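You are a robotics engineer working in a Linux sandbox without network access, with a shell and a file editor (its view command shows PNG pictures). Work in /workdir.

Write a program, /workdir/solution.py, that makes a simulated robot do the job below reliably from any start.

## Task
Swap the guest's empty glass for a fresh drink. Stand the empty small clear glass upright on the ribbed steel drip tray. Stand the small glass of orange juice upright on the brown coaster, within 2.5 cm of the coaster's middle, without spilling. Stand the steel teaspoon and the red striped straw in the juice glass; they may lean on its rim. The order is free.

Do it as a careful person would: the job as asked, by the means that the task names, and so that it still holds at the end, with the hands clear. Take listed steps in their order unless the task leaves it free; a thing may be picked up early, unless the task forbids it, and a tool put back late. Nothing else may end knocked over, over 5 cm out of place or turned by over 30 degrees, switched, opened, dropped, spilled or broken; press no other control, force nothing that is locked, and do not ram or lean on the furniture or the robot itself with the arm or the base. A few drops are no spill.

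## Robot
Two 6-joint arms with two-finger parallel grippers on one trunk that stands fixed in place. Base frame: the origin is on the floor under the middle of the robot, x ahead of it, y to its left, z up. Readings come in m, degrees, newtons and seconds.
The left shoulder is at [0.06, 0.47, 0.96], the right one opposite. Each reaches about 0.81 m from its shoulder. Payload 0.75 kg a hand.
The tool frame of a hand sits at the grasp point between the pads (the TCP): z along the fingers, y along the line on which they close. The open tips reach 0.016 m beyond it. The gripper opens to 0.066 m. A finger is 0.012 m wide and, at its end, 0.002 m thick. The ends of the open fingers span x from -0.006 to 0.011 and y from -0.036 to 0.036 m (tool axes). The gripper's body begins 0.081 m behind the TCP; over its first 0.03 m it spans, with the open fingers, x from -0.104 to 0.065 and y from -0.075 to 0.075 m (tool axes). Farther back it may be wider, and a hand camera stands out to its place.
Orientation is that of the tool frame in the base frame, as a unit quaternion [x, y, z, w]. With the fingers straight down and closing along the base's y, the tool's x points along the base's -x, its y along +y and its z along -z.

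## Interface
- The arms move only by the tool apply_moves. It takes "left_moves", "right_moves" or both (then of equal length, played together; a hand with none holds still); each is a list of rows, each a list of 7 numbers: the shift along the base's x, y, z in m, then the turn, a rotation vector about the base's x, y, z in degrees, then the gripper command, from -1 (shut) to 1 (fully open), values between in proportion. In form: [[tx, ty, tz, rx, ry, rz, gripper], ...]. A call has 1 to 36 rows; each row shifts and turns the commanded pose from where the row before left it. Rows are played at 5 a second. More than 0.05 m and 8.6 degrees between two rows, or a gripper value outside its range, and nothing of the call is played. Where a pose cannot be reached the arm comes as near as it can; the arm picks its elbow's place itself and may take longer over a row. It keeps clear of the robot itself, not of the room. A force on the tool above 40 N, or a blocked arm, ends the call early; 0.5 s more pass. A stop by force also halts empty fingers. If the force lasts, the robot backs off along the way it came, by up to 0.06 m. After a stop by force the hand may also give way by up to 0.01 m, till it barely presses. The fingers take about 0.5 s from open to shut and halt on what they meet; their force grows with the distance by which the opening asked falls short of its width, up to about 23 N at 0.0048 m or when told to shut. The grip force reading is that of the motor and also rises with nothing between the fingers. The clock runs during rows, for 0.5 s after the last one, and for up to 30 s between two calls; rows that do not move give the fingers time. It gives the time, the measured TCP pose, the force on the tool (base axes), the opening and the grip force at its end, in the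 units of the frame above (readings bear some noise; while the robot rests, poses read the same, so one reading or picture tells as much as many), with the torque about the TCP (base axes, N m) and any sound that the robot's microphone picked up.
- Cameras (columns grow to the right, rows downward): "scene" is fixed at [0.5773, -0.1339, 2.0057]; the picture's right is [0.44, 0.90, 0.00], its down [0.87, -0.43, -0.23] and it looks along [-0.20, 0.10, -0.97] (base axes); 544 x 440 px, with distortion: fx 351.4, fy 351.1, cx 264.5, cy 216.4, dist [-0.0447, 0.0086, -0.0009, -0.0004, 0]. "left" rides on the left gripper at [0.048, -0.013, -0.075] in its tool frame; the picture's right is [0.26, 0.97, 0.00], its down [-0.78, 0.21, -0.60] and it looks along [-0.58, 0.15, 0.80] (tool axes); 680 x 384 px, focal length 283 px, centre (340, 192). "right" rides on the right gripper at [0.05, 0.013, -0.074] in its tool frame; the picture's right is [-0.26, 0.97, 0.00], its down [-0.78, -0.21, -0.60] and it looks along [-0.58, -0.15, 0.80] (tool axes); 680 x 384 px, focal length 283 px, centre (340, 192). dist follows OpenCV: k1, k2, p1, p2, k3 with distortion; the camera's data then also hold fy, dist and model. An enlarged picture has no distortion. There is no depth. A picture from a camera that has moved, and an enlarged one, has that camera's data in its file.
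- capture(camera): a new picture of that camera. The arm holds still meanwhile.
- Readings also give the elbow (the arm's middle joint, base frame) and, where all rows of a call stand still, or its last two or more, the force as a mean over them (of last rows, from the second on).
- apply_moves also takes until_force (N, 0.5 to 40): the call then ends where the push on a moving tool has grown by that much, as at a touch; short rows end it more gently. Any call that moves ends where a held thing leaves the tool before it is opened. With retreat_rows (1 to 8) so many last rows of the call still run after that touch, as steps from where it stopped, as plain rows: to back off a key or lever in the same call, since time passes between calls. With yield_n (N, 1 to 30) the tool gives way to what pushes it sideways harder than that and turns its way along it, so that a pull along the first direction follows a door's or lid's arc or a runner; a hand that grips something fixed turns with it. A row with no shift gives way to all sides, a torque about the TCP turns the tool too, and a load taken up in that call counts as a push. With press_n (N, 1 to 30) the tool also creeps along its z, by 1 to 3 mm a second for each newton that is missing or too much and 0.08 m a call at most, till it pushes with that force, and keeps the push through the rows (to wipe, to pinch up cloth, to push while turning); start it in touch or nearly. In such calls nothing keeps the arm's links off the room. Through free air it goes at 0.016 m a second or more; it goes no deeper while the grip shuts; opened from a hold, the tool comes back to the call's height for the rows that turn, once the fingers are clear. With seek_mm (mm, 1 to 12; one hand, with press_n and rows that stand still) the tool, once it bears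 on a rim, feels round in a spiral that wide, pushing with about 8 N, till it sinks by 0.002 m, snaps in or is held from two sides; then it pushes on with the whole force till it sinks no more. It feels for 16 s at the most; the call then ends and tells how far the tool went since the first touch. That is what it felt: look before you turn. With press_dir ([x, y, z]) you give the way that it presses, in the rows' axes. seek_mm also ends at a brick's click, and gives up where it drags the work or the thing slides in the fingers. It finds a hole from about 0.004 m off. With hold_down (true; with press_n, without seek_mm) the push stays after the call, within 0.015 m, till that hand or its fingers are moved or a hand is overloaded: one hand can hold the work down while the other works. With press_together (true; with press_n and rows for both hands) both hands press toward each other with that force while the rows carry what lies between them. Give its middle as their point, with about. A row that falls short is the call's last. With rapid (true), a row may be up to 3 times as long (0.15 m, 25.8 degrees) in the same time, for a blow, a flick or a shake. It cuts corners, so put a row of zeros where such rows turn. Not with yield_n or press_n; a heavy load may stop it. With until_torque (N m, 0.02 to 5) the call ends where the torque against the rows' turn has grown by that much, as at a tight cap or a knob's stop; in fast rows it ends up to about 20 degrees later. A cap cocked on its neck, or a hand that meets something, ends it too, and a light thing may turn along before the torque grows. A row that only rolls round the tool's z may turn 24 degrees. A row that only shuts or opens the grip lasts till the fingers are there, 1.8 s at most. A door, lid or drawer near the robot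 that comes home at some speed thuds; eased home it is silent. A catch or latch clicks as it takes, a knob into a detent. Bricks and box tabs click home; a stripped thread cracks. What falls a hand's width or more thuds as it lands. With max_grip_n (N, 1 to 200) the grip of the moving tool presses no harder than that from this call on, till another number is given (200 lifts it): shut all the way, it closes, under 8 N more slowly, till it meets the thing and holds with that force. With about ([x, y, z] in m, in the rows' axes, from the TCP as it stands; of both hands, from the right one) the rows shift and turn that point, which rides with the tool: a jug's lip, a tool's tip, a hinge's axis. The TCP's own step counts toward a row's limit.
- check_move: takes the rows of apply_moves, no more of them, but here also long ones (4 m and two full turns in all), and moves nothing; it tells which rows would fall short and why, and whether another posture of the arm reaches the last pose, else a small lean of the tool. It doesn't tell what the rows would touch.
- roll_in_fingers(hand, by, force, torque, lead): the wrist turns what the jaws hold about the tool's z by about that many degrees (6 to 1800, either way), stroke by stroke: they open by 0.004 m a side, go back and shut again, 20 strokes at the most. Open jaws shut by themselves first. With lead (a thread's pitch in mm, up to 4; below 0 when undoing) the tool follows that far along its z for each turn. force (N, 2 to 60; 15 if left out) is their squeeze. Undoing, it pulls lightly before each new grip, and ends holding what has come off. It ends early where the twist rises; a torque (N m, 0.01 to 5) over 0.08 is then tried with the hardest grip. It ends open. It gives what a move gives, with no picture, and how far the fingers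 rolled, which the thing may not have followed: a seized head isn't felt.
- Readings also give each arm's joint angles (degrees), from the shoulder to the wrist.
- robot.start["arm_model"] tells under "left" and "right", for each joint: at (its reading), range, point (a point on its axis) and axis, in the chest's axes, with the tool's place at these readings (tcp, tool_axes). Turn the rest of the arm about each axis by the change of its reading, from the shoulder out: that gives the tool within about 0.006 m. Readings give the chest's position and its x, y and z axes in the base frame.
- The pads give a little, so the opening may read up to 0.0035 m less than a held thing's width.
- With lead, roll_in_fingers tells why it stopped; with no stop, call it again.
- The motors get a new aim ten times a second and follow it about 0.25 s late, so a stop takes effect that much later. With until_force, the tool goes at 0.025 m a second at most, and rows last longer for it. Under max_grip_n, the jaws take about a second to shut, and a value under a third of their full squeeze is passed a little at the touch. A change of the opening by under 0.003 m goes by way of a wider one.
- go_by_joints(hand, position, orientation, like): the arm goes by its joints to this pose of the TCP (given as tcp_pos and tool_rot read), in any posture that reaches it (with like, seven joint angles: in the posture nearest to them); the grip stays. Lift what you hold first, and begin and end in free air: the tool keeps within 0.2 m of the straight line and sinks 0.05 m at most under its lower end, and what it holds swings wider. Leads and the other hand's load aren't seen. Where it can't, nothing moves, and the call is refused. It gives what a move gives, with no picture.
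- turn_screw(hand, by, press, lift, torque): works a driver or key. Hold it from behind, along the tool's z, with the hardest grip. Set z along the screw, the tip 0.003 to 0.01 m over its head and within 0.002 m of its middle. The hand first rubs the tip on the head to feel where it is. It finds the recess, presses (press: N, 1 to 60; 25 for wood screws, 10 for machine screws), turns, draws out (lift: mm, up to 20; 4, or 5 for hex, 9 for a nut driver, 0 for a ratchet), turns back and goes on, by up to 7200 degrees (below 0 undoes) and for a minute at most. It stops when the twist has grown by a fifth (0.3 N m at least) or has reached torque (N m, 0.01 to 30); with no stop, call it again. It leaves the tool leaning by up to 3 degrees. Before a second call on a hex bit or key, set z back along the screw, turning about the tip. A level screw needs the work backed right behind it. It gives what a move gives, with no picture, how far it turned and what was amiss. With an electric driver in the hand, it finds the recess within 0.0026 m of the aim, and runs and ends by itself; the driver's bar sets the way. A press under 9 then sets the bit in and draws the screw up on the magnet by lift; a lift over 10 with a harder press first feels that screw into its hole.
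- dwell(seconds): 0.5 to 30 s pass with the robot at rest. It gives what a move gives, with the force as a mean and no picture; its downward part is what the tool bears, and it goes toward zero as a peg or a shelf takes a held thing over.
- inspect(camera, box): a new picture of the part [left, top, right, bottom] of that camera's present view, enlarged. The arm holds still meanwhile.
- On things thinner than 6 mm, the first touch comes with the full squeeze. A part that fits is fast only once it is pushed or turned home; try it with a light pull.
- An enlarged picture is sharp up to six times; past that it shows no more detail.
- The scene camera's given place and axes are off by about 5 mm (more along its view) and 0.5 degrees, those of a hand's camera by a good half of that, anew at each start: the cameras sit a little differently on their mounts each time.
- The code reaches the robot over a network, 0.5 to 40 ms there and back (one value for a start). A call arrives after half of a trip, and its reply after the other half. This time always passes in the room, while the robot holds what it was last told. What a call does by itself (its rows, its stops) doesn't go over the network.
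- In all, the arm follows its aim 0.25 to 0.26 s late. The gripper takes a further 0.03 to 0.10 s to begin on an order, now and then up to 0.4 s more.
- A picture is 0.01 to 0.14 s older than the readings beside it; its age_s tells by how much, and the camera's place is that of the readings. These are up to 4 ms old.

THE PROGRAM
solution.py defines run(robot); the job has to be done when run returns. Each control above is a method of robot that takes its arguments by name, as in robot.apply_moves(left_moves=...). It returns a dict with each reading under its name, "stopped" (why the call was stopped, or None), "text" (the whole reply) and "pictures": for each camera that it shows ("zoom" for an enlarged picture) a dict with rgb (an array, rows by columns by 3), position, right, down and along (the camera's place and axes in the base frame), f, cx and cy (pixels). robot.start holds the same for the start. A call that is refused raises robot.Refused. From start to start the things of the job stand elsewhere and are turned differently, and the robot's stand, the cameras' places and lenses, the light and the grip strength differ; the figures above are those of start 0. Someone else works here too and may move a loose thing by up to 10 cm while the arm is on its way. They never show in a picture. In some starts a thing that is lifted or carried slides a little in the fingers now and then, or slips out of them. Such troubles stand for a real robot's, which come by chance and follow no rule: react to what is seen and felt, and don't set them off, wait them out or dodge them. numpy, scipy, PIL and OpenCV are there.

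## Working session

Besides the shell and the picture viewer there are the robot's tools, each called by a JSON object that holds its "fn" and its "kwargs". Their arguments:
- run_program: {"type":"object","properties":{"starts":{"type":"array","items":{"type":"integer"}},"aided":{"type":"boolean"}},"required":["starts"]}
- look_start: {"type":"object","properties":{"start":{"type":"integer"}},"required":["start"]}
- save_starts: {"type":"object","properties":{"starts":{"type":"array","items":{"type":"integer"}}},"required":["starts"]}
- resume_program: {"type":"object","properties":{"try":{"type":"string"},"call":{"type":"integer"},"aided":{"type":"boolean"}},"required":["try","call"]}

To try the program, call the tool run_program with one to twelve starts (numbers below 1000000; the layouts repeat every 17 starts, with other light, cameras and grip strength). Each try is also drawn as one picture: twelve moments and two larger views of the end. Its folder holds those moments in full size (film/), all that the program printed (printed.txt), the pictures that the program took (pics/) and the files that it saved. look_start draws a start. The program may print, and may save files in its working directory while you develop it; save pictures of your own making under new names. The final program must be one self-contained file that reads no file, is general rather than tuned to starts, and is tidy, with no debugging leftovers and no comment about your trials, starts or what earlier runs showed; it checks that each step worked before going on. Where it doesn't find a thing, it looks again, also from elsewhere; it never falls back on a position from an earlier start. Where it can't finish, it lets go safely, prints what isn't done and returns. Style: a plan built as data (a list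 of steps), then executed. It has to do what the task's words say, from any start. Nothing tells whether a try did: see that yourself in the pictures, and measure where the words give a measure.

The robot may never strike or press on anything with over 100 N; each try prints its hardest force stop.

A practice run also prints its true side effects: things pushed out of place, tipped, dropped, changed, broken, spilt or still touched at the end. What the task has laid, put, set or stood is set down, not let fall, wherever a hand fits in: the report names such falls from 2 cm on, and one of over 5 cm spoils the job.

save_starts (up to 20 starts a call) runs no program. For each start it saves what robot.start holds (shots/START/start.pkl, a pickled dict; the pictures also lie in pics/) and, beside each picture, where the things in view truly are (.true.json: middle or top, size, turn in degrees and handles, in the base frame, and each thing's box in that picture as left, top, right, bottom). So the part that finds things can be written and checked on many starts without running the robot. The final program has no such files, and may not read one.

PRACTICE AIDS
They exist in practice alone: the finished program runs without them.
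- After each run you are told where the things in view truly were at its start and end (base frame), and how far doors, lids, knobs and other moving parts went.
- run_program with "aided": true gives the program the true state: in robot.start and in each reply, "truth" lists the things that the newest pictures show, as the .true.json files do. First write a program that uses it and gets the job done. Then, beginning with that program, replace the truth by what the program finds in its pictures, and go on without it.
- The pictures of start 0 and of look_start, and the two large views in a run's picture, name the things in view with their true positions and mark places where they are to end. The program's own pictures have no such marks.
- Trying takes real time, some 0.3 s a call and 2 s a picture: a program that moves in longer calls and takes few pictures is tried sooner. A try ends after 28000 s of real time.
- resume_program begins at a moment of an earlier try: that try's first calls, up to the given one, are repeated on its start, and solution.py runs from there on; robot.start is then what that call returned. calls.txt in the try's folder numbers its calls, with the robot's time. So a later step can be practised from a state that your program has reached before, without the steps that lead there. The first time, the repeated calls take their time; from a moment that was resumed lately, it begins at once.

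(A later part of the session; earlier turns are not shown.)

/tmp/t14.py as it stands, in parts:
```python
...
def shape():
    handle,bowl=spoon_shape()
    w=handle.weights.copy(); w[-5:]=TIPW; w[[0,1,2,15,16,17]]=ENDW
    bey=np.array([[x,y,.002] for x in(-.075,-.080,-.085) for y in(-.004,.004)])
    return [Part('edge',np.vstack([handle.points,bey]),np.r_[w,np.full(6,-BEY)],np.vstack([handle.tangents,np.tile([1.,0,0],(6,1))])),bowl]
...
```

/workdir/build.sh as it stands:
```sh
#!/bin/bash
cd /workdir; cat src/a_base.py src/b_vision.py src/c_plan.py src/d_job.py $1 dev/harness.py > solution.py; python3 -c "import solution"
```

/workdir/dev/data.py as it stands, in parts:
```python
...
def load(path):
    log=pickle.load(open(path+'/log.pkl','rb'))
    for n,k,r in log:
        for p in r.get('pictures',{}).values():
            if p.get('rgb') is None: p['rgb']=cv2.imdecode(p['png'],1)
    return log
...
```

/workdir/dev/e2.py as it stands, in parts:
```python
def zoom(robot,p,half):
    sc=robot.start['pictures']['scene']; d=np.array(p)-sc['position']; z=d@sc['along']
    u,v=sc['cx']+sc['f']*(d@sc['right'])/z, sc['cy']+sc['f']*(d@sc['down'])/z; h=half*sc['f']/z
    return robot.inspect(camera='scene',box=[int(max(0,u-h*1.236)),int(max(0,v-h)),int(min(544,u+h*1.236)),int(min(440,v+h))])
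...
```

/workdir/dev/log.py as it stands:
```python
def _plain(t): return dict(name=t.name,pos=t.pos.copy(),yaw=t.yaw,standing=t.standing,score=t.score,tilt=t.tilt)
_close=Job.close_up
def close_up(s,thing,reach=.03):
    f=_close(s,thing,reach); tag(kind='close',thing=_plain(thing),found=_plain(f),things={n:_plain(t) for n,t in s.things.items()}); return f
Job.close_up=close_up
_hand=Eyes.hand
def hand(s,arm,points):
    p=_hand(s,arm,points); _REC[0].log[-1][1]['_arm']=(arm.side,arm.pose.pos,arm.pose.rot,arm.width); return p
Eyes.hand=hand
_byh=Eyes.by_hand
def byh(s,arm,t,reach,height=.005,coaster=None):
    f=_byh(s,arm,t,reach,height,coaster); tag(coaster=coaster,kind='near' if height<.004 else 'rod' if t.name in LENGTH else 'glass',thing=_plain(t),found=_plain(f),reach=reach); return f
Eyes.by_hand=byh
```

{"fn": "run_program", "kwargs": {"starts": [2000,2001,2002,2003,2004,2005,2006,2007,2008,2009,2010,2011]}}

```text
start 2000: the program ran to its end; ended at 334 s after 235 calls; force stops 0; side effects: none; picture: runs/025_start2000/film.png
truly, at the start (base frame, m): small glass middle [0.46, 0.249, 0.949], turned -90.0 degrees; steel drip tray middle [0.607, 0.442, 0.905], turned -154.0 degrees; small glass middle [0.588, 0.089, 0.943], turned -5.0 degrees; coaster middle [0.46, 0.249, 0.903], turned -90.0 degrees; teaspoon middle [0.539, -0.075, 0.907], turned -105.0 degrees; small glass top [0.588, 0.089, 0.908], turned -5.0 degrees; paper straw middle [0.534, -0.227, 0.903], turned 5.0 degrees
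truly, at the end (base frame, m): small glass middle [0.614, 0.436, 0.954], turned -53.0 degrees; steel drip tray middle [0.607, 0.442, 0.905], turned -154.0 degrees; small glass middle [0.455, 0.25, 0.949], turned 30.0 degrees; coaster middle [0.461, 0.249, 0.903], turned -90.0 degrees; teaspoon middle [0.471, 0.239, 0.972], turned 122.0 degrees; small glass top [0.455, 0.25, 0.914], turned 30.0 degrees; paper straw middle [0.482, 0.271, 0.995], turned 31.0 degrees
all done

start 2001: the program ran to its end; ended at 290 s after 194 calls; force stops 0; side effects: none; picture: runs/025_start2001/film.png
truly, at the start (base frame, m): small glass middle [0.375, 0.14, 0.949], turned -90.0 degrees; steel drip tray middle [0.519, 0.295, 0.905], turned 84.0 degrees; small glass middle [0.498, -0.028, 0.943], turned -159.0 degrees; coaster middle [0.375, 0.14, 0.903], turned -90.0 degrees; teaspoon middle [0.528, -0.139, 0.907], turned 163.0 degrees; small glass top [0.498, -0.028, 0.908], turned -159.0 degrees; paper straw middle [0.53, -0.272, 0.903], turned -144.0 degrees
truly, at the end (base frame, m): small glass middle [0.515, 0.291, 0.954], turned -72.0 degrees; steel drip tray middle [0.519, 0.295, 0.905], turned 84.0 degrees; small glass middle [0.372, 0.146, 0.949], turned -164.0 degrees; coaster middle [0.375, 0.14, 0.903], turned -90.0 degrees; teaspoon middle [0.385, 0.13, 0.972], turned 157.0 degrees; small glass top [0.372, 0.146, 0.914], turned -164.0 degrees; paper straw middle [0.375, 0.118, 0.999], turned -85.0 degrees
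all done

start 2002: the program ran to its end; ended at 226 s after 154 calls; force stops 0; side effects: none; picture: runs/025_start2002/film.png
truly, at the start (base frame, m): small glass middle [0.46, -0.045, 0.949], turned -90.0 degrees; steel drip tray middle [0.459, 0.134, 0.905], turned -174.0 degrees; small glass middle [0.558, -0.133, 0.943], turned -99.0 degrees; coaster middle [0.46, -0.045, 0.903], turned -90.0 degrees; teaspoon middle [0.487, -0.323, 0.907], turned 10.0 degrees; small glass top [0.558, -0.133, 0.908], turned -99.0 degrees; paper straw middle [0.588, -0.468, 0.903], turned 17.0 degrees
truly, at the end (base frame, m): small glass middle [0.477, 0.14, 0.954], turned -63.0 degrees; steel drip tray middle [0.459, 0.134, 0.905], turned -174.0 degrees; small glass middle [0.469, -0.042, 0.949], turned -74.0 degrees; coaster middle [0.461, -0.044, 0.903], turned -90.0 degrees; teaspoon middle [0.484, -0.034, 0.97], turned -158.0 degrees; small glass top [0.469, -0.042, 0.914], turned -74.0 degrees; paper straw middle [0.497, -0.069, 1.0], turned 153.0 degrees
all done

start 2003: the program ran to its end; ended at 262 s after 170 calls; force stops 0; side effects: none; picture: runs/025_start2003/film.png
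truly, at the start (base frame, m): small glass middle [0.41, -0.03, 0.949], turned -90.0 degrees; steel drip tray middle [0.519, 0.247, 0.905], turned -135.0 degrees; small glass middle [0.515, -0.129, 0.943], turned -145.0 degrees; coaster middle [0.41, -0.03, 0.903], turned -90.0 degrees; teaspoon middle [0.472, -0.323, 0.907], turned 7.0 degrees; small glass top [0.515, -0.129, 0.908], turned -145.0 degrees; paper straw middle [0.585, -0.411, 0.903], turned 6.0 degrees
truly, at the end (base frame, m): small glass middle [0.513, 0.23, 0.954], turned -74.0 degrees; steel drip tray middle [0.519, 0.247, 0.905], turned -135.0 degrees; small glass middle [0.407, -0.03, 0.949], turned -131.0 degrees; coaster middle [0.411, -0.029, 0.903], turned -90.0 degrees; teaspoon middle [0.424, -0.041, 0.972], turned 177.0 degrees; small glass top [0.407, -0.03, 0.914], turned -131.0 degrees; paper straw middle [0.43, -0.046, 0.999], turned 137.0 degrees
stand the straw in the juice: the straw has moved
all done

start 2004: the program ran to its end; ended at 202 s after 143 calls; force stops 0; side effects: none; picture: runs/025_start2004/film.png
truly, at the start (base frame, m): small glass middle [0.46, -0.006, 0.949], turned -90.0 degrees; steel drip tray middle [0.473, 0.198, 0.905], turned -171.0 degrees; small glass middle [0.501, -0.133, 0.943], turned 121.0 degrees; coaster middle [0.46, -0.006, 0.903], turned -90.0 degrees; teaspoon middle [0.569, -0.286, 0.907], turned -13.0 degrees; small glass top [0.501, -0.133, 0.908], turned 121.0 degrees; paper straw middle [0.551, -0.407, 0.903], turned -48.0 degrees
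truly, at the end (base frame, m): small glass middle [0.485, 0.186, 0.954], turned -78.0 degrees; steel drip tray middle [0.473, 0.198, 0.905], turned -171.0 degrees; small glass middle [0.455, 0.0, 0.949], turned 116.0 degrees; coaster middle [0.461, -0.005, 0.903], turned -90.0 degrees; teaspoon middle [0.455, 0.018, 0.971], turned -78.0 degrees; small glass top [0.455, 0.0, 0.914], turned 116.0 degrees; paper straw middle [0.416, 0.006, 1.0], turned -19.0 degrees
all done

start 2005: the program ran to its end; ended at 231 s after 159 calls; force stops 0; side effects: none; picture: runs/025_start2005/film.png
truly, at the start (base frame, m): small glass middle [0.46, 0.135, 0.949], turned -90.0 degrees; steel drip tray middle [0.547, 0.433, 0.905], turned -178.0 degrees; small glass middle [0.426, 0.012, 0.943], turned 52.0 degrees; coaster middle [0.46, 0.135, 0.903], turned -90.0 degrees; teaspoon middle [0.528, -0.073, 0.907], turned 2.0 degrees; small glass top [0.426, 0.012, 0.908], turned 52.0 degrees; paper straw middle [0.508, -0.354, 0.903], turned -138.0 degrees
truly, at the end (base frame, m): small glass middle [0.541, 0.432, 0.954], turned -52.0 degrees; steel drip tray middle [0.547, 0.433, 0.905], turned -178.0 degrees; small glass middle [0.458, 0.129, 0.949], turned 41.0 degrees; coaster middle [0.461, 0.133, 0.903], turned -90.0 degrees; teaspoon middle [0.441, 0.123, 0.971], turned 2.0 degrees; small glass top [0.458, 0.129, 0.914], turned 41.0 degrees; paper straw middle [0.45, 0.107, 1.001], turned -107.0 degrees
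all done

start 2006: the program ran to its end; ended at 314 s after 213 calls; force stops 0; side effects: none; picture: runs/025_start2006/film.png
truly, at the start (base frame, m): small glass middle [0.499, 0.14, 0.949], turned -90.0 degrees; steel drip tray middle [0.404, 0.347, 0.905], turned -178.0 degrees; small glass middle [0.466, 0.025, 0.943], turned -66.0 degrees; coaster middle [0.499, 0.14, 0.903], turned -90.0 degrees; teaspoon middle [0.51, -0.19, 0.907], turned -96.0 degrees; paper straw middle [0.68, -0.281, 0.903], turned 139.0 degrees
truly, at the end (base frame, m): small glass middle [0.394, 0.347, 0.954], turned -74.0 degrees; steel drip tray middle [0.404, 0.347, 0.905], turned -178.0 degrees; small glass middle [0.497, 0.13, 0.949], turned -69.0 degrees; coaster middle [0.5, 0.139, 0.903], turned -90.0 degrees; teaspoon middle [0.49, 0.114, 0.97], turned 59.0 degrees; small glass top [0.497, 0.13, 0.914], turned -69.0 degrees; paper straw middle [0.463, 0.119, 0.998], turned -146.0 degrees
stand the teaspoon in the juice: the spoon is not under the hand
all done

start 2007: the program ran to its end; ended at 307 s after 224 calls; force stops 0; side effects: none; picture: runs/025_start2007/film.png
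truly, at the start (base frame, m): small glass middle [0.46, 0.144, 0.949], turned -90.0 degrees; steel drip tray middle [0.614, 0.279, 0.905], turned -174.0 degrees; small glass middle [0.435, -0.067, 0.943], turned -152.0 degrees; coaster middle [0.46, 0.144, 0.903], turned -90.0 degrees; teaspoon middle [0.596, -0.103, 0.907], turned -151.0 degrees; small glass top [0.435, -0.067, 0.908], turned -152.0 degrees; paper straw middle [0.529, -0.282, 0.903], turned -118.0 degrees
truly, at the end (base frame, m): small glass middle [0.619, 0.284, 0.954], turned -48.0 degrees; steel drip tray middle [0.614, 0.279, 0.905], turned -174.0 degrees; small glass middle [0.465, 0.133, 0.949], turned -138.0 degrees; coaster middle [0.461, 0.144, 0.903], turned -90.0 degrees; teaspoon middle [0.469, 0.117, 0.971], turned 109.0 degrees; small glass top [0.465, 0.133, 0.914], turned -138.0 degrees; paper straw middle [0.449, 0.121, 1.003], turned -147.0 degrees
stand the teaspoon in the juice: the right arm stopped: stopped in row 7 (right hand): the held thing left the tool; the commanded pose is now the measured one
all done

start 2008: the program ran to its end; ended at 262 s after 195 calls; force stops 0; side effects: none; picture: runs/025_start2008/film.png
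truly, at the start (base frame, m): small glass middle [0.46, 0.256, 0.949], turned -90.0 degrees; steel drip tray middle [0.552, 0.464, 0.905], turned 44.0 degrees; small glass middle [0.516, 0.079, 0.943], turned -48.0 degrees; coaster middle [0.46, 0.256, 0.903], turned -90.0 degrees; teaspoon middle [0.5, -0.014, 0.907], turned 0.0 degrees; small glass top [0.516, 0.079, 0.908], turned -48.0 degrees; paper straw middle [0.552, -0.2, 0.903], turned 51.0 degrees
truly, at the end (base frame, m): small glass middle [0.553, 0.47, 0.954], turned -53.0 degrees; steel drip tray middle [0.552, 0.464, 0.905], turned 44.0 degrees; small glass middle [0.46, 0.246, 0.949], turned -34.0 degrees; coaster middle [0.461, 0.254, 0.903], turned -90.0 degrees; teaspoon middle [0.478, 0.237, 0.971], turned 127.0 degrees; small glass top [0.46, 0.246, 0.914], turned -34.0 degrees; paper straw middle [0.489, 0.256, 0.999], turned 18.0 degrees
all done

start 2009: the program ran to its end; ended at 293 s after 215 calls; force stops 0; side effects: none; picture: runs/025_start2009/film.png
truly, at the start (base frame, m): small glass middle [0.41, 0.264, 0.949], turned -90.0 degrees; steel drip tray middle [0.449, 0.495, 0.905], turned 136.0 degrees; small glass middle [0.395, 0.162, 0.943], turned -106.0 degrees; coaster middle [0.41, 0.264, 0.903], turned -90.0 degrees; teaspoon middle [0.472, -0.003, 0.907], turned 37.0 degrees; small glass top [0.395, 0.162, 0.908], turned -106.0 degrees; paper straw middle [0.495, -0.137, 0.903], turned -5.0 degrees
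truly, at the end (base frame, m): small glass middle [0.463, 0.488, 0.954], turned -45.0 degrees; steel drip tray middle [0.449, 0.495, 0.905], turned 136.0 degrees; small glass middle [0.418, 0.258, 0.949], turned -79.0 degrees; coaster middle [0.411, 0.263, 0.903], turned -90.0 degrees; teaspoon middle [0.435, 0.251, 0.971], turned 138.0 degrees; small glass top [0.418, 0.258, 0.914], turned -79.0 degrees; paper straw middle [0.441, 0.273, 1.0], turned -147.0 degrees
all done

start 2010: the program ran to its end; ended at 273 s after 190 calls; force stops 0; side effects: none; picture: runs/025_start2010/film.png
truly, at the start (base frame, m): small glass middle [0.46, 0.156, 0.949], turned -90.0 degrees; steel drip tray middle [0.525, 0.368, 0.905], turned 152.0 degrees; small glass middle [0.418, -0.017, 0.943], turned -60.0 degrees; coaster middle [0.46, 0.156, 0.903], turned -90.0 degrees; teaspoon middle [0.544, -0.14, 0.907], turned 137.0 degrees; small glass top [0.418, -0.017, 0.908], turned -60.0 degrees; paper straw middle [0.557, -0.302, 0.903], turned -44.0 degrees
truly, at the end (base frame, m): small glass middle [0.53, 0.361, 0.954], turned -71.0 degrees; steel drip tray middle [0.525, 0.368, 0.905], turned 152.0 degrees; small glass middle [0.466, 0.158, 0.949], turned -42.0 degrees; coaster middle [0.46, 0.156, 0.903], turned -90.0 degrees; teaspoon middle [0.473, 0.143, 0.97], turned 114.0 degrees; small glass top [0.466, 0.158, 0.914], turned -42.0 degrees; paper straw middle [0.449, 0.163, 1.004], turned -5.0 degrees
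all done

start 2011: the program ran to its end; ended at 316 s after 237 calls; force stops 0; side effects: none; picture: runs/025_start2011/film.png
truly, at the start (base frame, m): small glass middle [0.46, -0.014, 0.949], turned -90.0 degrees; steel drip tray middle [0.612, 0.231, 0.905], turned 88.0 degrees; small glass middle [0.577, -0.159, 0.943], turned 12.0 degrees; coaster middle [0.46, -0.014, 0.903], turned -90.0 degrees; teaspoon middle [0.541, -0.301, 0.907], turned 173.0 degrees; small glass top [0.577, -0.159, 0.908], turned 12.0 degrees; paper straw middle [0.594, -0.365, 0.903], turned -2.0 degrees
truly, at the end (base frame, m): small glass middle [0.61, 0.239, 0.954], turned -63.0 degrees; steel drip tray middle [0.612, 0.231, 0.905], turned 88.0 degrees; small glass middle [0.467, 0.0, 0.949], turned 1.0 degrees; coaster middle [0.46, -0.014, 0.903], turned -90.0 degrees; teaspoon middle [0.475, 0.015, 0.97], turned -111.0 degrees; small glass top [0.467, 0.0, 0.914], turned 1.0 degrees; paper straw middle [0.456, -0.001, 1.007], turned 177.0 degrees
stand the straw in the juice: the right arm stopped: stopped in row 14 (right hand): the held thing left the tool; the commanded pose is now the measured one
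all done
```

View /workdir/runs/025_start2011/film.png

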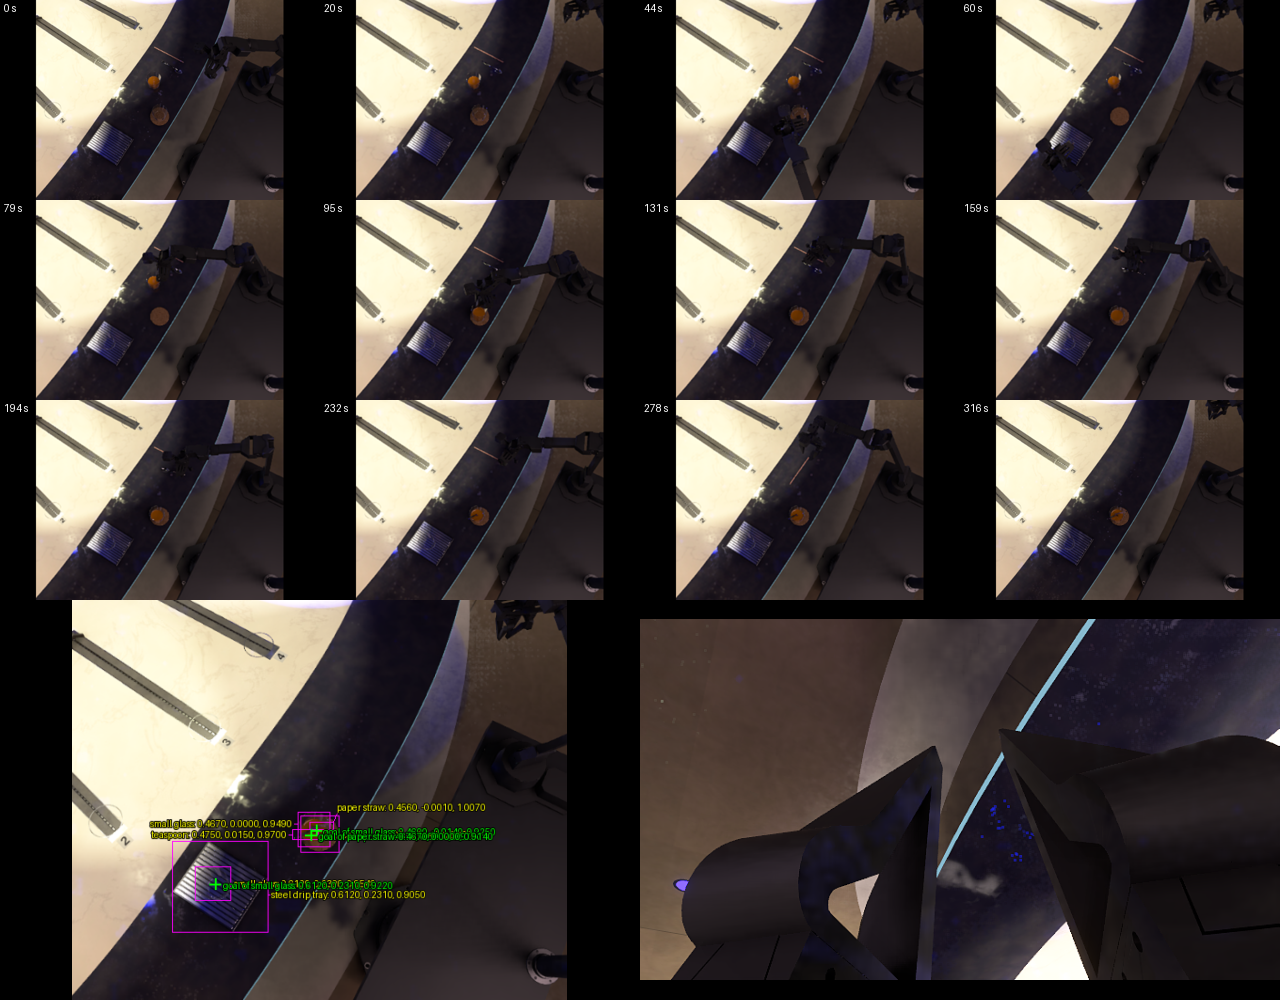

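```bash
cd /workdir; ls runs/025_start2011 runs/025_start2011/film; cat runs/025_start2011/printed.txt; cp solution.py /tmp/solution_025.py
```

```text
runs/025_start2011:
calls.txt
film
film.png
pics
printed.txt
solution.py

runs/025_start2011/film:
00_0s.png
01_20s.png
02_44s.png
03_60s.png
04_79s.png
05_95s.png
06_131s.png
07_159s.png
08_194s.png
09_232s.png
10_278s.png
11_316s.png
stand the straw in the juice: the right arm stopped: stopped in row 14 (right hand): the held thing left the tool; the commanded pose is now the measured one
all done
```

```bash
cd /workdir; ls runs/025_start2011/pics | tail -14; cat > dev/ends.py <<'EOF'
import sys,glob,cv2,numpy as np
run=sys.argv[1]; tiles=[]
for d in sorted(glob.glob(f'/workdir/runs/{run}_start*')):
    ps=sorted(glob.glob(d+'/pics/*zoom.png'))[-6:]
    row=[]
    for p in (ps[3],ps[5]):
        im=cv2.imread(p).astype(np.float32)/255; im=(im**0.7*255).astype(np.uint8)
        h,w=im.shape[:2]; s=min(h,w); im=im[(h-s)//2:(h+s)//2,(w-s)//2:(w+s)//2]
        row.append(cv2.resize(im,(250,250),interpolation=cv2.INTER_AREA))
    t=np.hstack(row); cv2.putText(t,d.split('start')[1],(4,18),0,.6,(0,255,0),2); tiles.append(t)
while len(tiles)%3: tiles.append(tiles[0]*0)
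cv2.imwrite(f'/workdir/pics/ends_{run}.png',np.vstack([np.hstack(tiles[i:i+3]) for i in range(0,len(tiles),3)]))
EOF
python3 dev/ends.py 025
```

```text
258_zoom.json
258_zoom.png
265_zoom.json
265_zoom.png
266_zoom.json
266_zoom.png
267_zoom.json
267_zoom.png
268_zoom.json
268_zoom.png
269_zoom.json
269_zoom.png
270_zoom.json
270_zoom.png
```

View /workdir/pics/ends_025.png

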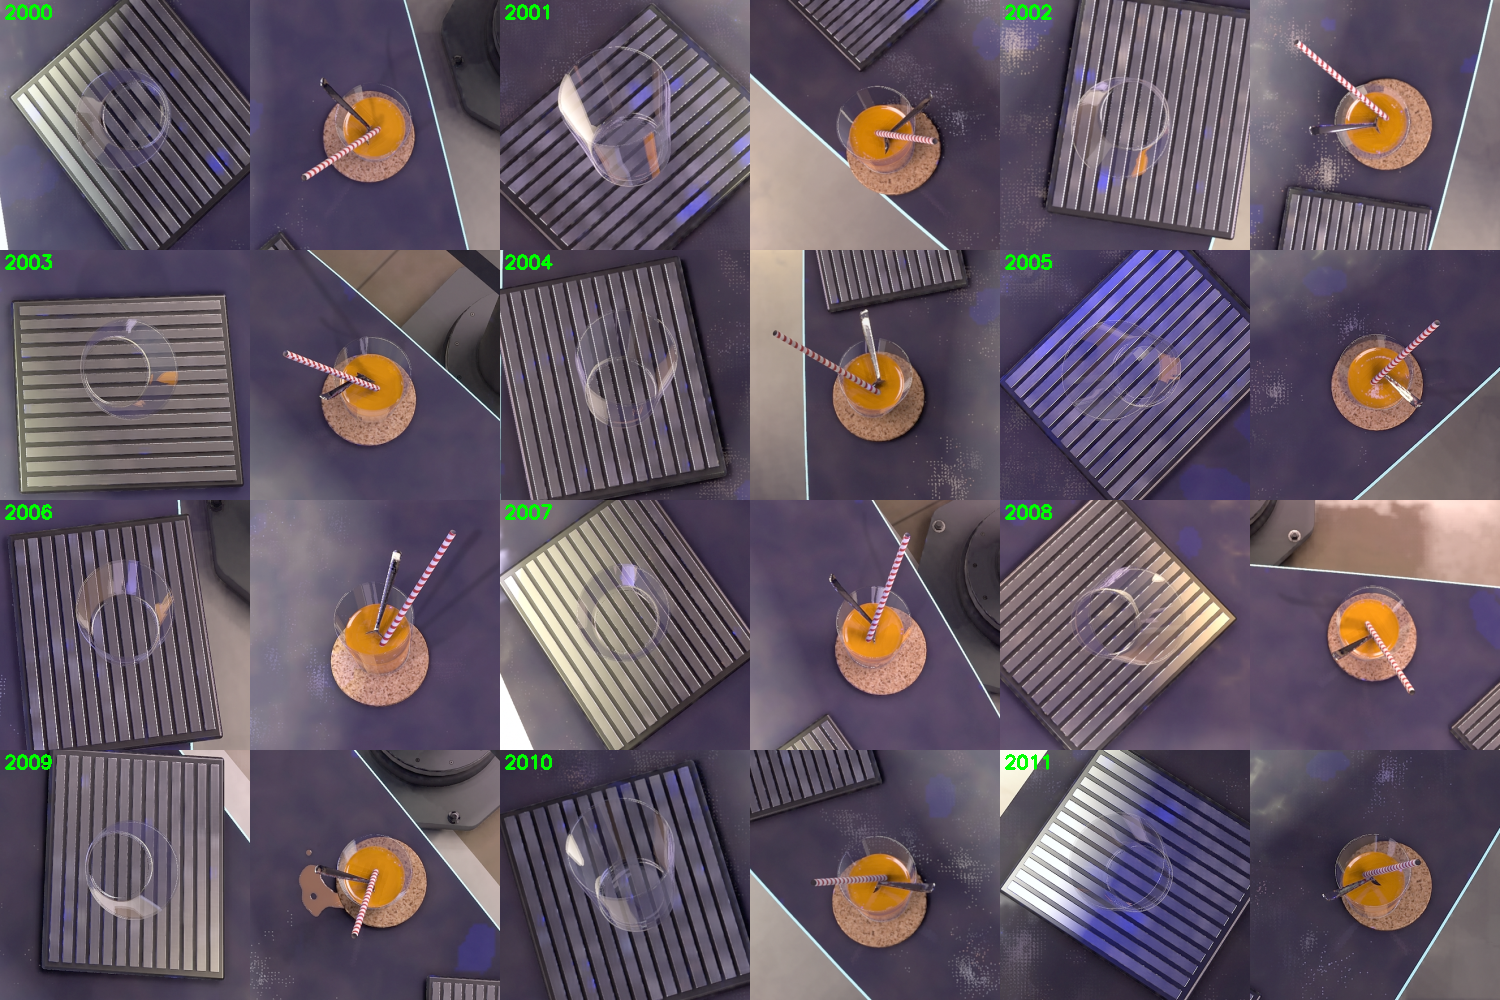

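```bash
cd /workdir; python3 - <<'EOF'
import glob,json,cv2,numpy as np
d='runs/025_start2009'
tiles=[]
for p in sorted(glob.glob(d+'/pics/*.png')):
    j=json.load(open(p[:-4]+'.json'))
    if len(tiles)==0 and p.endswith('zoom.png'): print(j)
    pos=np.array(j['position'])
    if pos[2]<1.6: continue
    im=cv2.imread(p)
    x,y=np.mgrid[-125:125,-125:125]*0.0012
    P=np.dstack([x+.44,y+.24,0*x+.9])-pos
    dep=P@np.array(j['along'])
    u=(j['cx']+j['f']*(P@np.array(j['right']))/dep).astype(np.float32); v=(j['cy']+j['f']*(P@np.array(j['down']))/dep).astype(np.float32)
    ok=(u>0)&(u<im.shape[1])&(v>0)&(v<im.shape[0])
    if not ok[90:200,90:160].all(): continue
    t=cv2.remap(im,u,v,cv2.INTER_LINEAR); t=((t/255.)**.7*255).astype(np.uint8)
    cv2.putText(t,p.split('/')[-1][:3],(4,18),0,.6,(0,255,0),2); tiles.append(t)
print(len(tiles))
while len(tiles)%6: tiles.append(tiles[0]*0)
cv2.imwrite('pics/p2009.png',np.vstack([np.hstack(tiles[i:i+6]) for i in range(0,len(tiles),6)]))
EOF
```

```text
11
```

View /workdir/pics/p2009.png

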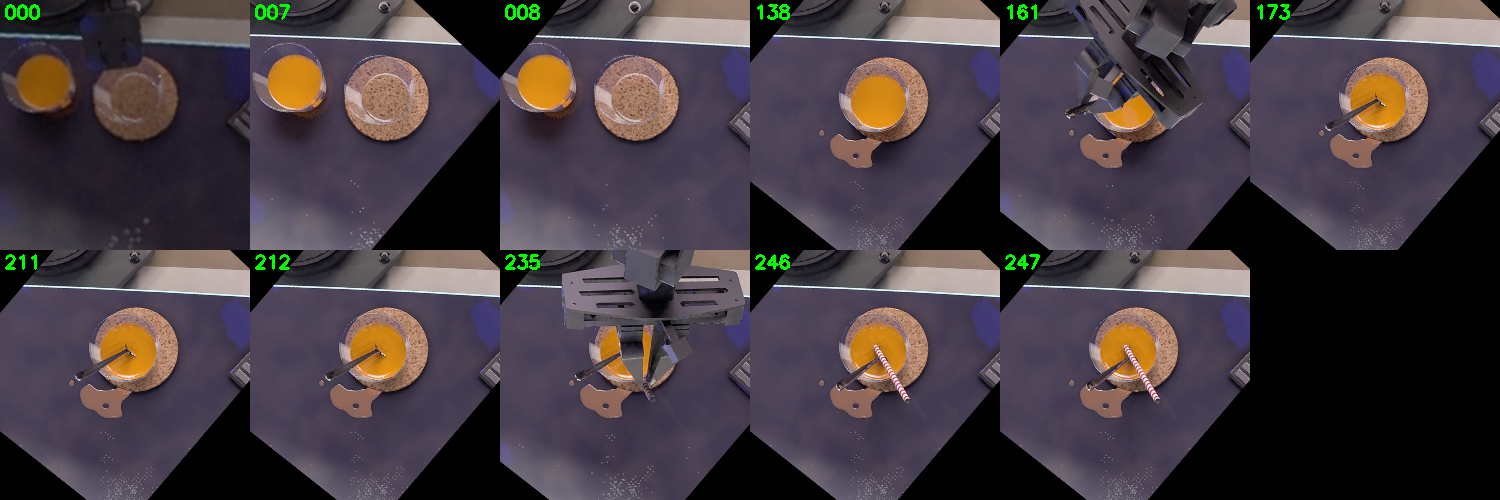

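```bash
cd /workdir; sed -n 1,130p runs/025_start2009/calls.txt | cut -c1-220 | sed -n 40,100p; ls runs/025_start2009/pics | grep png | tr '\n' ' '; cat dev/slide.py; cat dev/carry.py
```

```text
40 53.5 s apply_moves
41 54.2 s apply_moves
42 54.9 s apply_moves
43 55.6 s apply_moves
44 56.4 s apply_moves
45 57.2 s apply_moves
46 57.9 s apply_moves
47 58.6 s apply_moves
48 59.8 s apply_moves
49 61.5 s apply_moves
50 64.0 s apply_moves
51 64.0 s inspect
52 64.2 s inspect
53 64.3 s inspect
54 64.3 s inspect
55 64.5 s inspect
56 64.7 s inspect
57 70.1 s apply_moves
58 70.1 s inspect
59 73.8 s apply_moves
60 75.6 s apply_moves
61 76.7 s apply_moves
62 78.4 s apply_moves
63 79.7 s apply_moves
64 81.1 s apply_moves
65 81.8 s apply_moves
66 82.7 s apply_moves
67 83.4 s apply_moves
68 84.1 s apply_moves
69 84.8 s apply_moves
70 85.5 s apply_moves
71 86.3 s apply_moves
72 87.0 s apply_moves
73 87.7 s apply_moves
74 88.4 s apply_moves
75 89.2 s apply_moves
76 90.5 s apply_moves
77 92.2 s apply_moves
78 96.0 s apply_moves
79 96.0 s inspect
80 96.2 s inspect
81 96.3 s inspect
82 96.4 s inspect
83 96.5 s inspect
84 96.7 s inspect
85 109.9 s apply_moves
86 109.9 s inspect
87 113.4 s apply_moves
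88 113.4 s inspect
89 117.3 s apply_moves
90 118.2 s apply_moves
91 118.9 s apply_moves
92 119.6 s apply_moves
93 120.4 s apply_moves
94 121.1 s apply_moves
95 121.8 s apply_moves
96 121.8 s inspect
97 125.3 s apply_moves
98 126.4 s apply_moves
99 130.2 s apply_moves
100 131.1 s apply_moves
000_left.png 000_right.png 000_scene.png 004_zoom.png 005_zoom.png 006_zoom.png 007_zoom.png 008_zoom.png 009_zoom.png 010_zoom.png 011_zoom.png 012_zoom.png 013_zoom.png 014_zoom.png 015_zoom.png 016_zoom.png 018_zoom.png 019_zoom.png 020_zoom.png 021_zoom.png 022_zoom.png 023_zoom.png 024_zoom.png 026_zoom.png 027_zoom.png 030_zoom.png 033_zoom.png 061_zoom.png 062_zoom.png 063_zoom.png 064_zoom.png 065_zoom.png 066_zoom.png 069_zoom.png 094_zoom.png 095_zoom.png 096_zoom.png 097_zoom.png 098_zoom.png 099_zoom.png 102_zoom.png 104_zoom.png 113_zoom.png 132_zoom.png 133_zoom.png 134_zoom.png 135_zoom.png 136_zoom.png 137_zoom.png 138_zoom.png 141_zoom.png 143_zoom.png 154_zoom.png 161_zoom.png 168_zoom.png 169_zoom.png 170_zoom.png 171_zoom.png 172_zoom.png 173_zoom.png 176_zoom.png 178_zoom.png 187_zoom.png 206_zoom.png 207_zoom.png 208_zoom.png 209_zoom.png 210_zoom.png 211_zoom.png 212_zoom.png 215_zoom.png 217_zoom.png 228_zoom.png 235_zoom.png 242_zoom.png 243_zoom.png 244_zoom.png 245_zoom.png 246_zoom.png 247_zoom.png import pickle,sys,glob,numpy as np
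from scipy.spatial.transform import Rotation as R
n=0;tot=0
for run in sys.argv[1:]:
  for d in sorted(glob.glob(f'runs/{run}_start*')):
    try: L=pickle.load(open(d+'/log.pkl','rb'))
    except: continue
    prev={}
    for i,(nm,k,r) in enumerate(L):
        if nm!='apply_moves': continue
        side='left' if 'left_moves' in k else 'right'
        rows=k[side+'_moves']
        if rows[-1][6]>-0.99: prev.pop(side,None); continue
        p=np.array(r[side+'_tcp_pos']); rot=R.from_quat(r[side+'_tool_rot']).as_matrix(); w=r[side+'_gripper_width']
        ts=[t for t in r.get('truth',[]) if t['name']=='small glass' and 'centre' in t]
        ts=[t for t in ts if np.linalg.norm(np.array(t['centre'])-p)<.075 and p[2]<1.04 and p[2]>.96]
        if not ts or w<.001: prev.pop(side,None); continue
        t=ts[0]; loc=(np.array(t['centre'])-p)@rot
        if side in prev:
            q,w0,t0,tm=prev[side]; dz=(rot@(loc-q))[2]
            if t['foot_top_z'][0]>.913: tot+=r['time']-tm
            if (dz<-.0025 or abs(w-w0)>.00025) and t['foot_top_z'][0]>.912: print(d[5:],i,f'dz {dz*1e3:.0f} shift {np.linalg.norm(loc-q)*1e3:.0f} w {w0*1e3:.1f}->{w*1e3:.1f} tilt {t0}->{t["tilt"]} foot {t["foot_top_z"][0]:.3f} grip {r[side+"_grip_force"]}')
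        else: n+=1
        prev[side]=(loc,w,t['tilt'],r['time'])
print(n,'holds',tot,'s aloft')
import re,sys,glob
import numpy as np
rows=[]
for run in sys.argv[1:]:
    for d in sorted(glob.glob(f'runs/{run}_start*')):
        try: L=open(d+'/notes.txt').read().splitlines()
        except: continue
        cur={}
        for l in L:
            m=re.search(r'\] glass (\w+) (\w+) side (-?\d) tilt (\d+)',l)
            if m: cur={'what':m.groups()}
            m=re.search(r'\] (before shut|shut|lifted|carried|open) tcp \[([^\]]*)\] miss \[([^\]]*)\].*true \[([^\]]*)\].*tilt (\d+) z \[([^,]*),',l)
            if m and 'what' in cur:
                cur[m.group(1)]=(eval(m.group(2)),eval(m.group(3)),int(m.group(5)),float(m.group(6)))
                if m.group(1)=='open' or (m.group(1)=='carried' and False):
                    if 'carried' in cur and 'lifted' in cur:
                        b,li,c,o=cur['before shut'],cur['lifted'],cur['carried'],cur['open']
                        print(d[5:],*cur['what'],f"grip z {b[0][2]:.3f} (foot {b[3]:.3f}) | lifted +{1000*(li[0][2]-b[0][2]):.0f} miss {li[1][2]} foot {1000*(li[3]-.9):.0f} t{li[2]} | carried +{1000*(c[0][2]-b[0][2]):.0f} miss {c[1][2]} foot {1000*(c[3]-.9):.0f} t{c[2]} | ends on {1000*(o[3]-.9):.0f}  reach {b[0][0]:.2f},{b[0][1]:.2f}->{c[0][0]:.2f},{c[0][1]:.2f}")
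                    cur={}
```

View /workdir/runs/025_start2009/film.png

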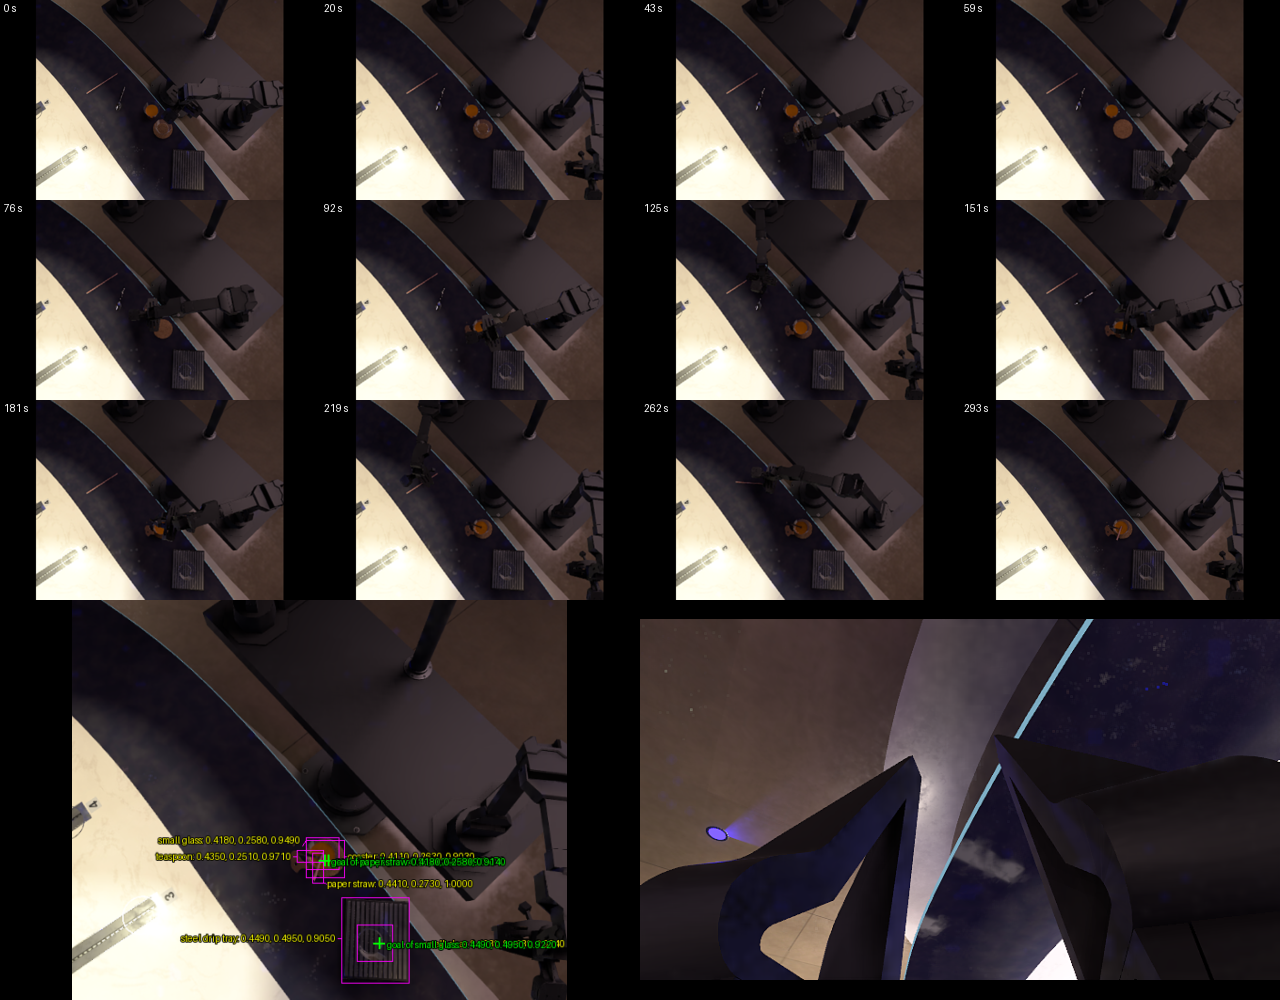

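```bash
cd /workdir; ./build.sh dev/log.py; ls runs | sed 's/_start.*//' | uniq -c; cat > dev/puddle.py <<'EOF'
import sys,glob,json,cv2,numpy as np
tiles=[]
for run in sys.argv[1:]:
  for d in sorted(glob.glob(f'/workdir/runs/{run}_start*')):
    ps=sorted(glob.glob(d+'/pics/*zoom.png'))
    im=cv2.imread(ps[-1]).astype(np.float32)/255; im=(im**0.7*255).astype(np.uint8)
    h,w=im.shape[:2]; s=min(h,w); im=im[(h-s)//2:(h+s)//2,(w-s)//2:(w+s)//2]
    t=cv2.resize(im,(166,166),interpolation=cv2.INTER_AREA); cv2.putText(t,d.split('/')[-1].replace('_start',' '),(4,14),0,.45,(0,255,0),1); tiles.append(t)
while len(tiles)%9: tiles.append(tiles[0]*0)
cv2.imwrite(f'/workdir/pics/puddle.png',np.vstack([np.hstack(tiles[i:i+9]) for i in range(0,len(tiles),9)]))
EOF
python3 dev/puddle.py 017 018 024
```

```text
      1 002
      1 003
      3 004
      1 005
     12 006
     12 007
      3 008
     12 009
     12 010
      6 011
     12 012
     12 013
     12 014
     12 015
      8 016
     12 017
     12 018
     12 024
     12 025
```

View /workdir/pics/puddle.png

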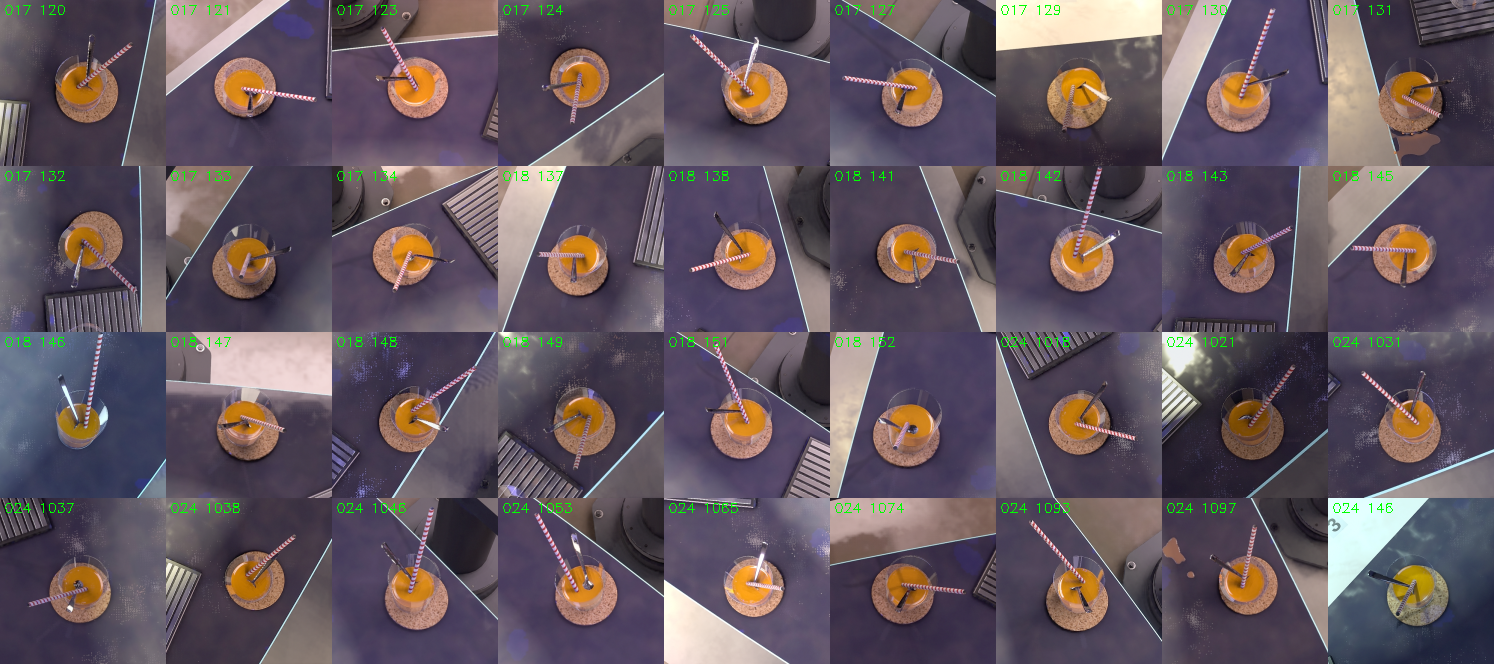

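{"fn": "run_program", "kwargs": {"starts": [2009], "aided": true}}

```text
start 2009: the program ran to its end; ended at 302 s after 220 calls; force stops 0; side effects: none; picture: runs/026_start2009/film.png
truly, at the start (base frame, m): small glass middle [0.41, 0.264, 0.949], turned -90.0 degrees; steel drip tray middle [0.449, 0.495, 0.905], turned 136.0 degrees; small glass middle [0.395, 0.162, 0.943], turned -106.0 degrees; coaster middle [0.41, 0.264, 0.903], turned -90.0 degrees; teaspoon middle [0.472, -0.003, 0.907], turned 37.0 degrees; small glass top [0.395, 0.162, 0.908], turned -106.0 degrees; paper straw middle [0.495, -0.137, 0.903], turned -5.0 degrees
truly, at the end (base frame, m): small glass middle [0.467, 0.492, 0.954], turned -46.0 degrees; steel drip tray middle [0.449, 0.495, 0.905], turned 136.0 degrees; small glass middle [0.42, 0.26, 0.949], turned -79.0 degrees; coaster middle [0.411, 0.263, 0.903], turned -90.0 degrees; teaspoon middle [0.439, 0.252, 0.971], turned 133.0 degrees; small glass top [0.42, 0.26, 0.914], turned -79.0 degrees; paper straw middle [0.445, 0.276, 0.999], turned -145.0 degrees
all done
```

```bash
cd /workdir; python3 dev/slide.py 017 018 024 026; cat > dev/trace.py <<'EOF'
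import pickle,sys,numpy as np
from scipy.spatial.transform import Rotation as R
d=sys.argv[1]; L=pickle.load(open(f'runs/{d}/log.pkl','rb')); a,b=int(sys.argv[2]),int(sys.argv[3])
for i,(nm,k,r) in enumerate(L):
    if nm!='apply_moves' or not a<=i<=b: continue
    side='left' if 'left_moves' in k else 'right'; rows=np.array(k[side+'_moves'])
    p=np.array(r[side+'_tcp_pos']); rot=R.from_quat(r[side+'_tool_rot']).as_matrix()
    ts=[t for t in r.get('truth',[]) if t['name']=='small glass' and 'centre' in t]
    t=min(ts,key=lambda t:np.linalg.norm(np.array(t['centre'])-p)) if ts else None
    print(i,f"{r['time']:.1f}",side[0],len(rows),'d',(rows[:,:3].sum(0)*1e3).round().astype(int).tolist(),'tcp',p.round(3).tolist(),f"w {r[side+'_gripper_width']*1e3:.1f} g {r[side+'_grip_force']} F {r[side+'_wrist_force']}", (t['centre'],t['yaw'],t['tilt'],t['foot_top_z'][0],(((np.array(t['centre'])-p)@rot)*1e3).round().astype(int).tolist()) if t else '', r['stopped'] or '', r.get('sound') or '')
EOF
grep -n "glass juice" runs/026_start2009/notes.txt runs/024_start1097/notes.txt runs/017_start131/notes.txt; python3 dev/puddle.py 026
```

```text
017_start120 98 dz -1 shift 1 w 4.4->4.1 tilt 0->3 foot 0.923 grip 28.0
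017_start124 31 dz -1 shift 1 w 6.6->6.1 tilt 6->5 foot 0.926 grip 26.0
017_start124 61 dz -3 shift 4 w 5.3->5.4 tilt 2->5 foot 0.918 grip 25.9
017_start125 62 dz -0 shift 2 w 6.2->5.8 tilt 2->1 foot 0.916 grip 33.4
017_start127 31 dz -18 shift 20 w 5.2->3.8 tilt 3->5 foot 0.916 grip 21.6
017_start129 94 dz -0 shift 3 w 5.4->5.1 tilt 5->5 foot 0.926 grip 33.1
017_start130 63 dz -1 shift 5 w 6.7->6.3 tilt 5->9 foot 0.927 grip 32.7
017_start130 64 dz 1 shift 1 w 6.3->5.4 tilt 9->10 foot 0.932 grip 32.8
017_start131 94 dz 5 shift 8 w 9.5->3.4 tilt 15->3 foot 0.921 grip 30.2
017_start132 33 dz -1 shift 3 w 7.4->6.4 tilt 4->4 foot 0.922 grip 33.2
017_start132 65 dz -1 shift 4 w 5.2->4.5 tilt 3->7 foot 0.931 grip 33.4
017_start134 33 dz -2 shift 3 w 6.2->5.8 tilt 1->3 foot 0.924 grip 30.9
018_start141 62 dz -2 shift 4 w 4.9->4.3 tilt 2->6 foot 0.928 grip 31.0
018_start145 66 dz -3 shift 3 w 6.3->6.3 tilt 7->5 foot 0.919 grip 20.3
018_start147 65 dz -4 shift 7 w 6.4->4.4 tilt 4->11 foot 0.924 grip 25.2
018_start149 67 dz -2 shift 2 w 5.1->4.7 tilt 4->2 foot 0.922 grip 32.4
024_start1031 62 dz 2 shift 3 w 7.4->6.2 tilt 4->8 foot 0.918 grip 21.1
024_start1037 34 dz -0 shift 1 w 3.3->2.8 tilt 4->4 foot 0.941 grip 23.6
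024_start1037 62 dz -3 shift 3 w 5.4->5.3 tilt 4->1 foot 0.920 grip 24.3
024_start1038 69 dz -3 shift 4 w 6.7->6.7 tilt 9->8 foot 0.922 grip 22.0
024_start1046 66 dz -2 shift 2 w 6.9->6.6 tilt 5->4 foot 0.922 grip 32.9
024_start1053 35 dz -6 shift 6 w 3.4->3.9 tilt 2->3 foot 0.935 grip 27.8
024_start1053 36 dz 0 shift 1 w 3.9->3.3 tilt 3->2 foot 0.934 grip 28.4
024_start1053 38 dz -1 shift 1 w 3.2->2.9 tilt 3->3 foot 0.933 grip 27.6
024_start1065 62 dz -3 shift 4 w 7.6->6.8 tilt 2->3 foot 0.914 grip 23.6
024_start1065 68 dz -0 shift 1 w 6.9->7.2 tilt 3->3 foot 0.922 grip 24.3
024_start1093 34 dz -4 shift 8 w 6.6->4.3 tilt 3->10 foot 0.930 grip 29.1
024_start1097 65 dz 0 shift 1 w 6.1->5.7 tilt 8->8 foot 0.917 grip 32.6
024_start146 38 dz 1 shift 1 w 5.5->5.0 tilt 9->9 foot 0.935 grip 20.0
026_start2009 33 dz -0 shift 0 w 2.6->2.9 tilt 2->2 foot 0.935 grip 32.7
84 holds 839.999999999998 s aloft
runs/026_start2009/notes.txt:26:[57 67s c33] glass juice left side 1 tilt 10 cost 0.1
runs/024_start1097/notes.txt:26:[58 79s c39] glass juice left side 1 tilt 28 cost 0.9
runs/017_start131/notes.txt:25:[54 77s c38] glass juice left side -1 tilt 44 cost 2.4
runs/017_start131/notes.txt:43:[86 119s c42] glass juice left side 1 tilt 10 cost 0.1
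```

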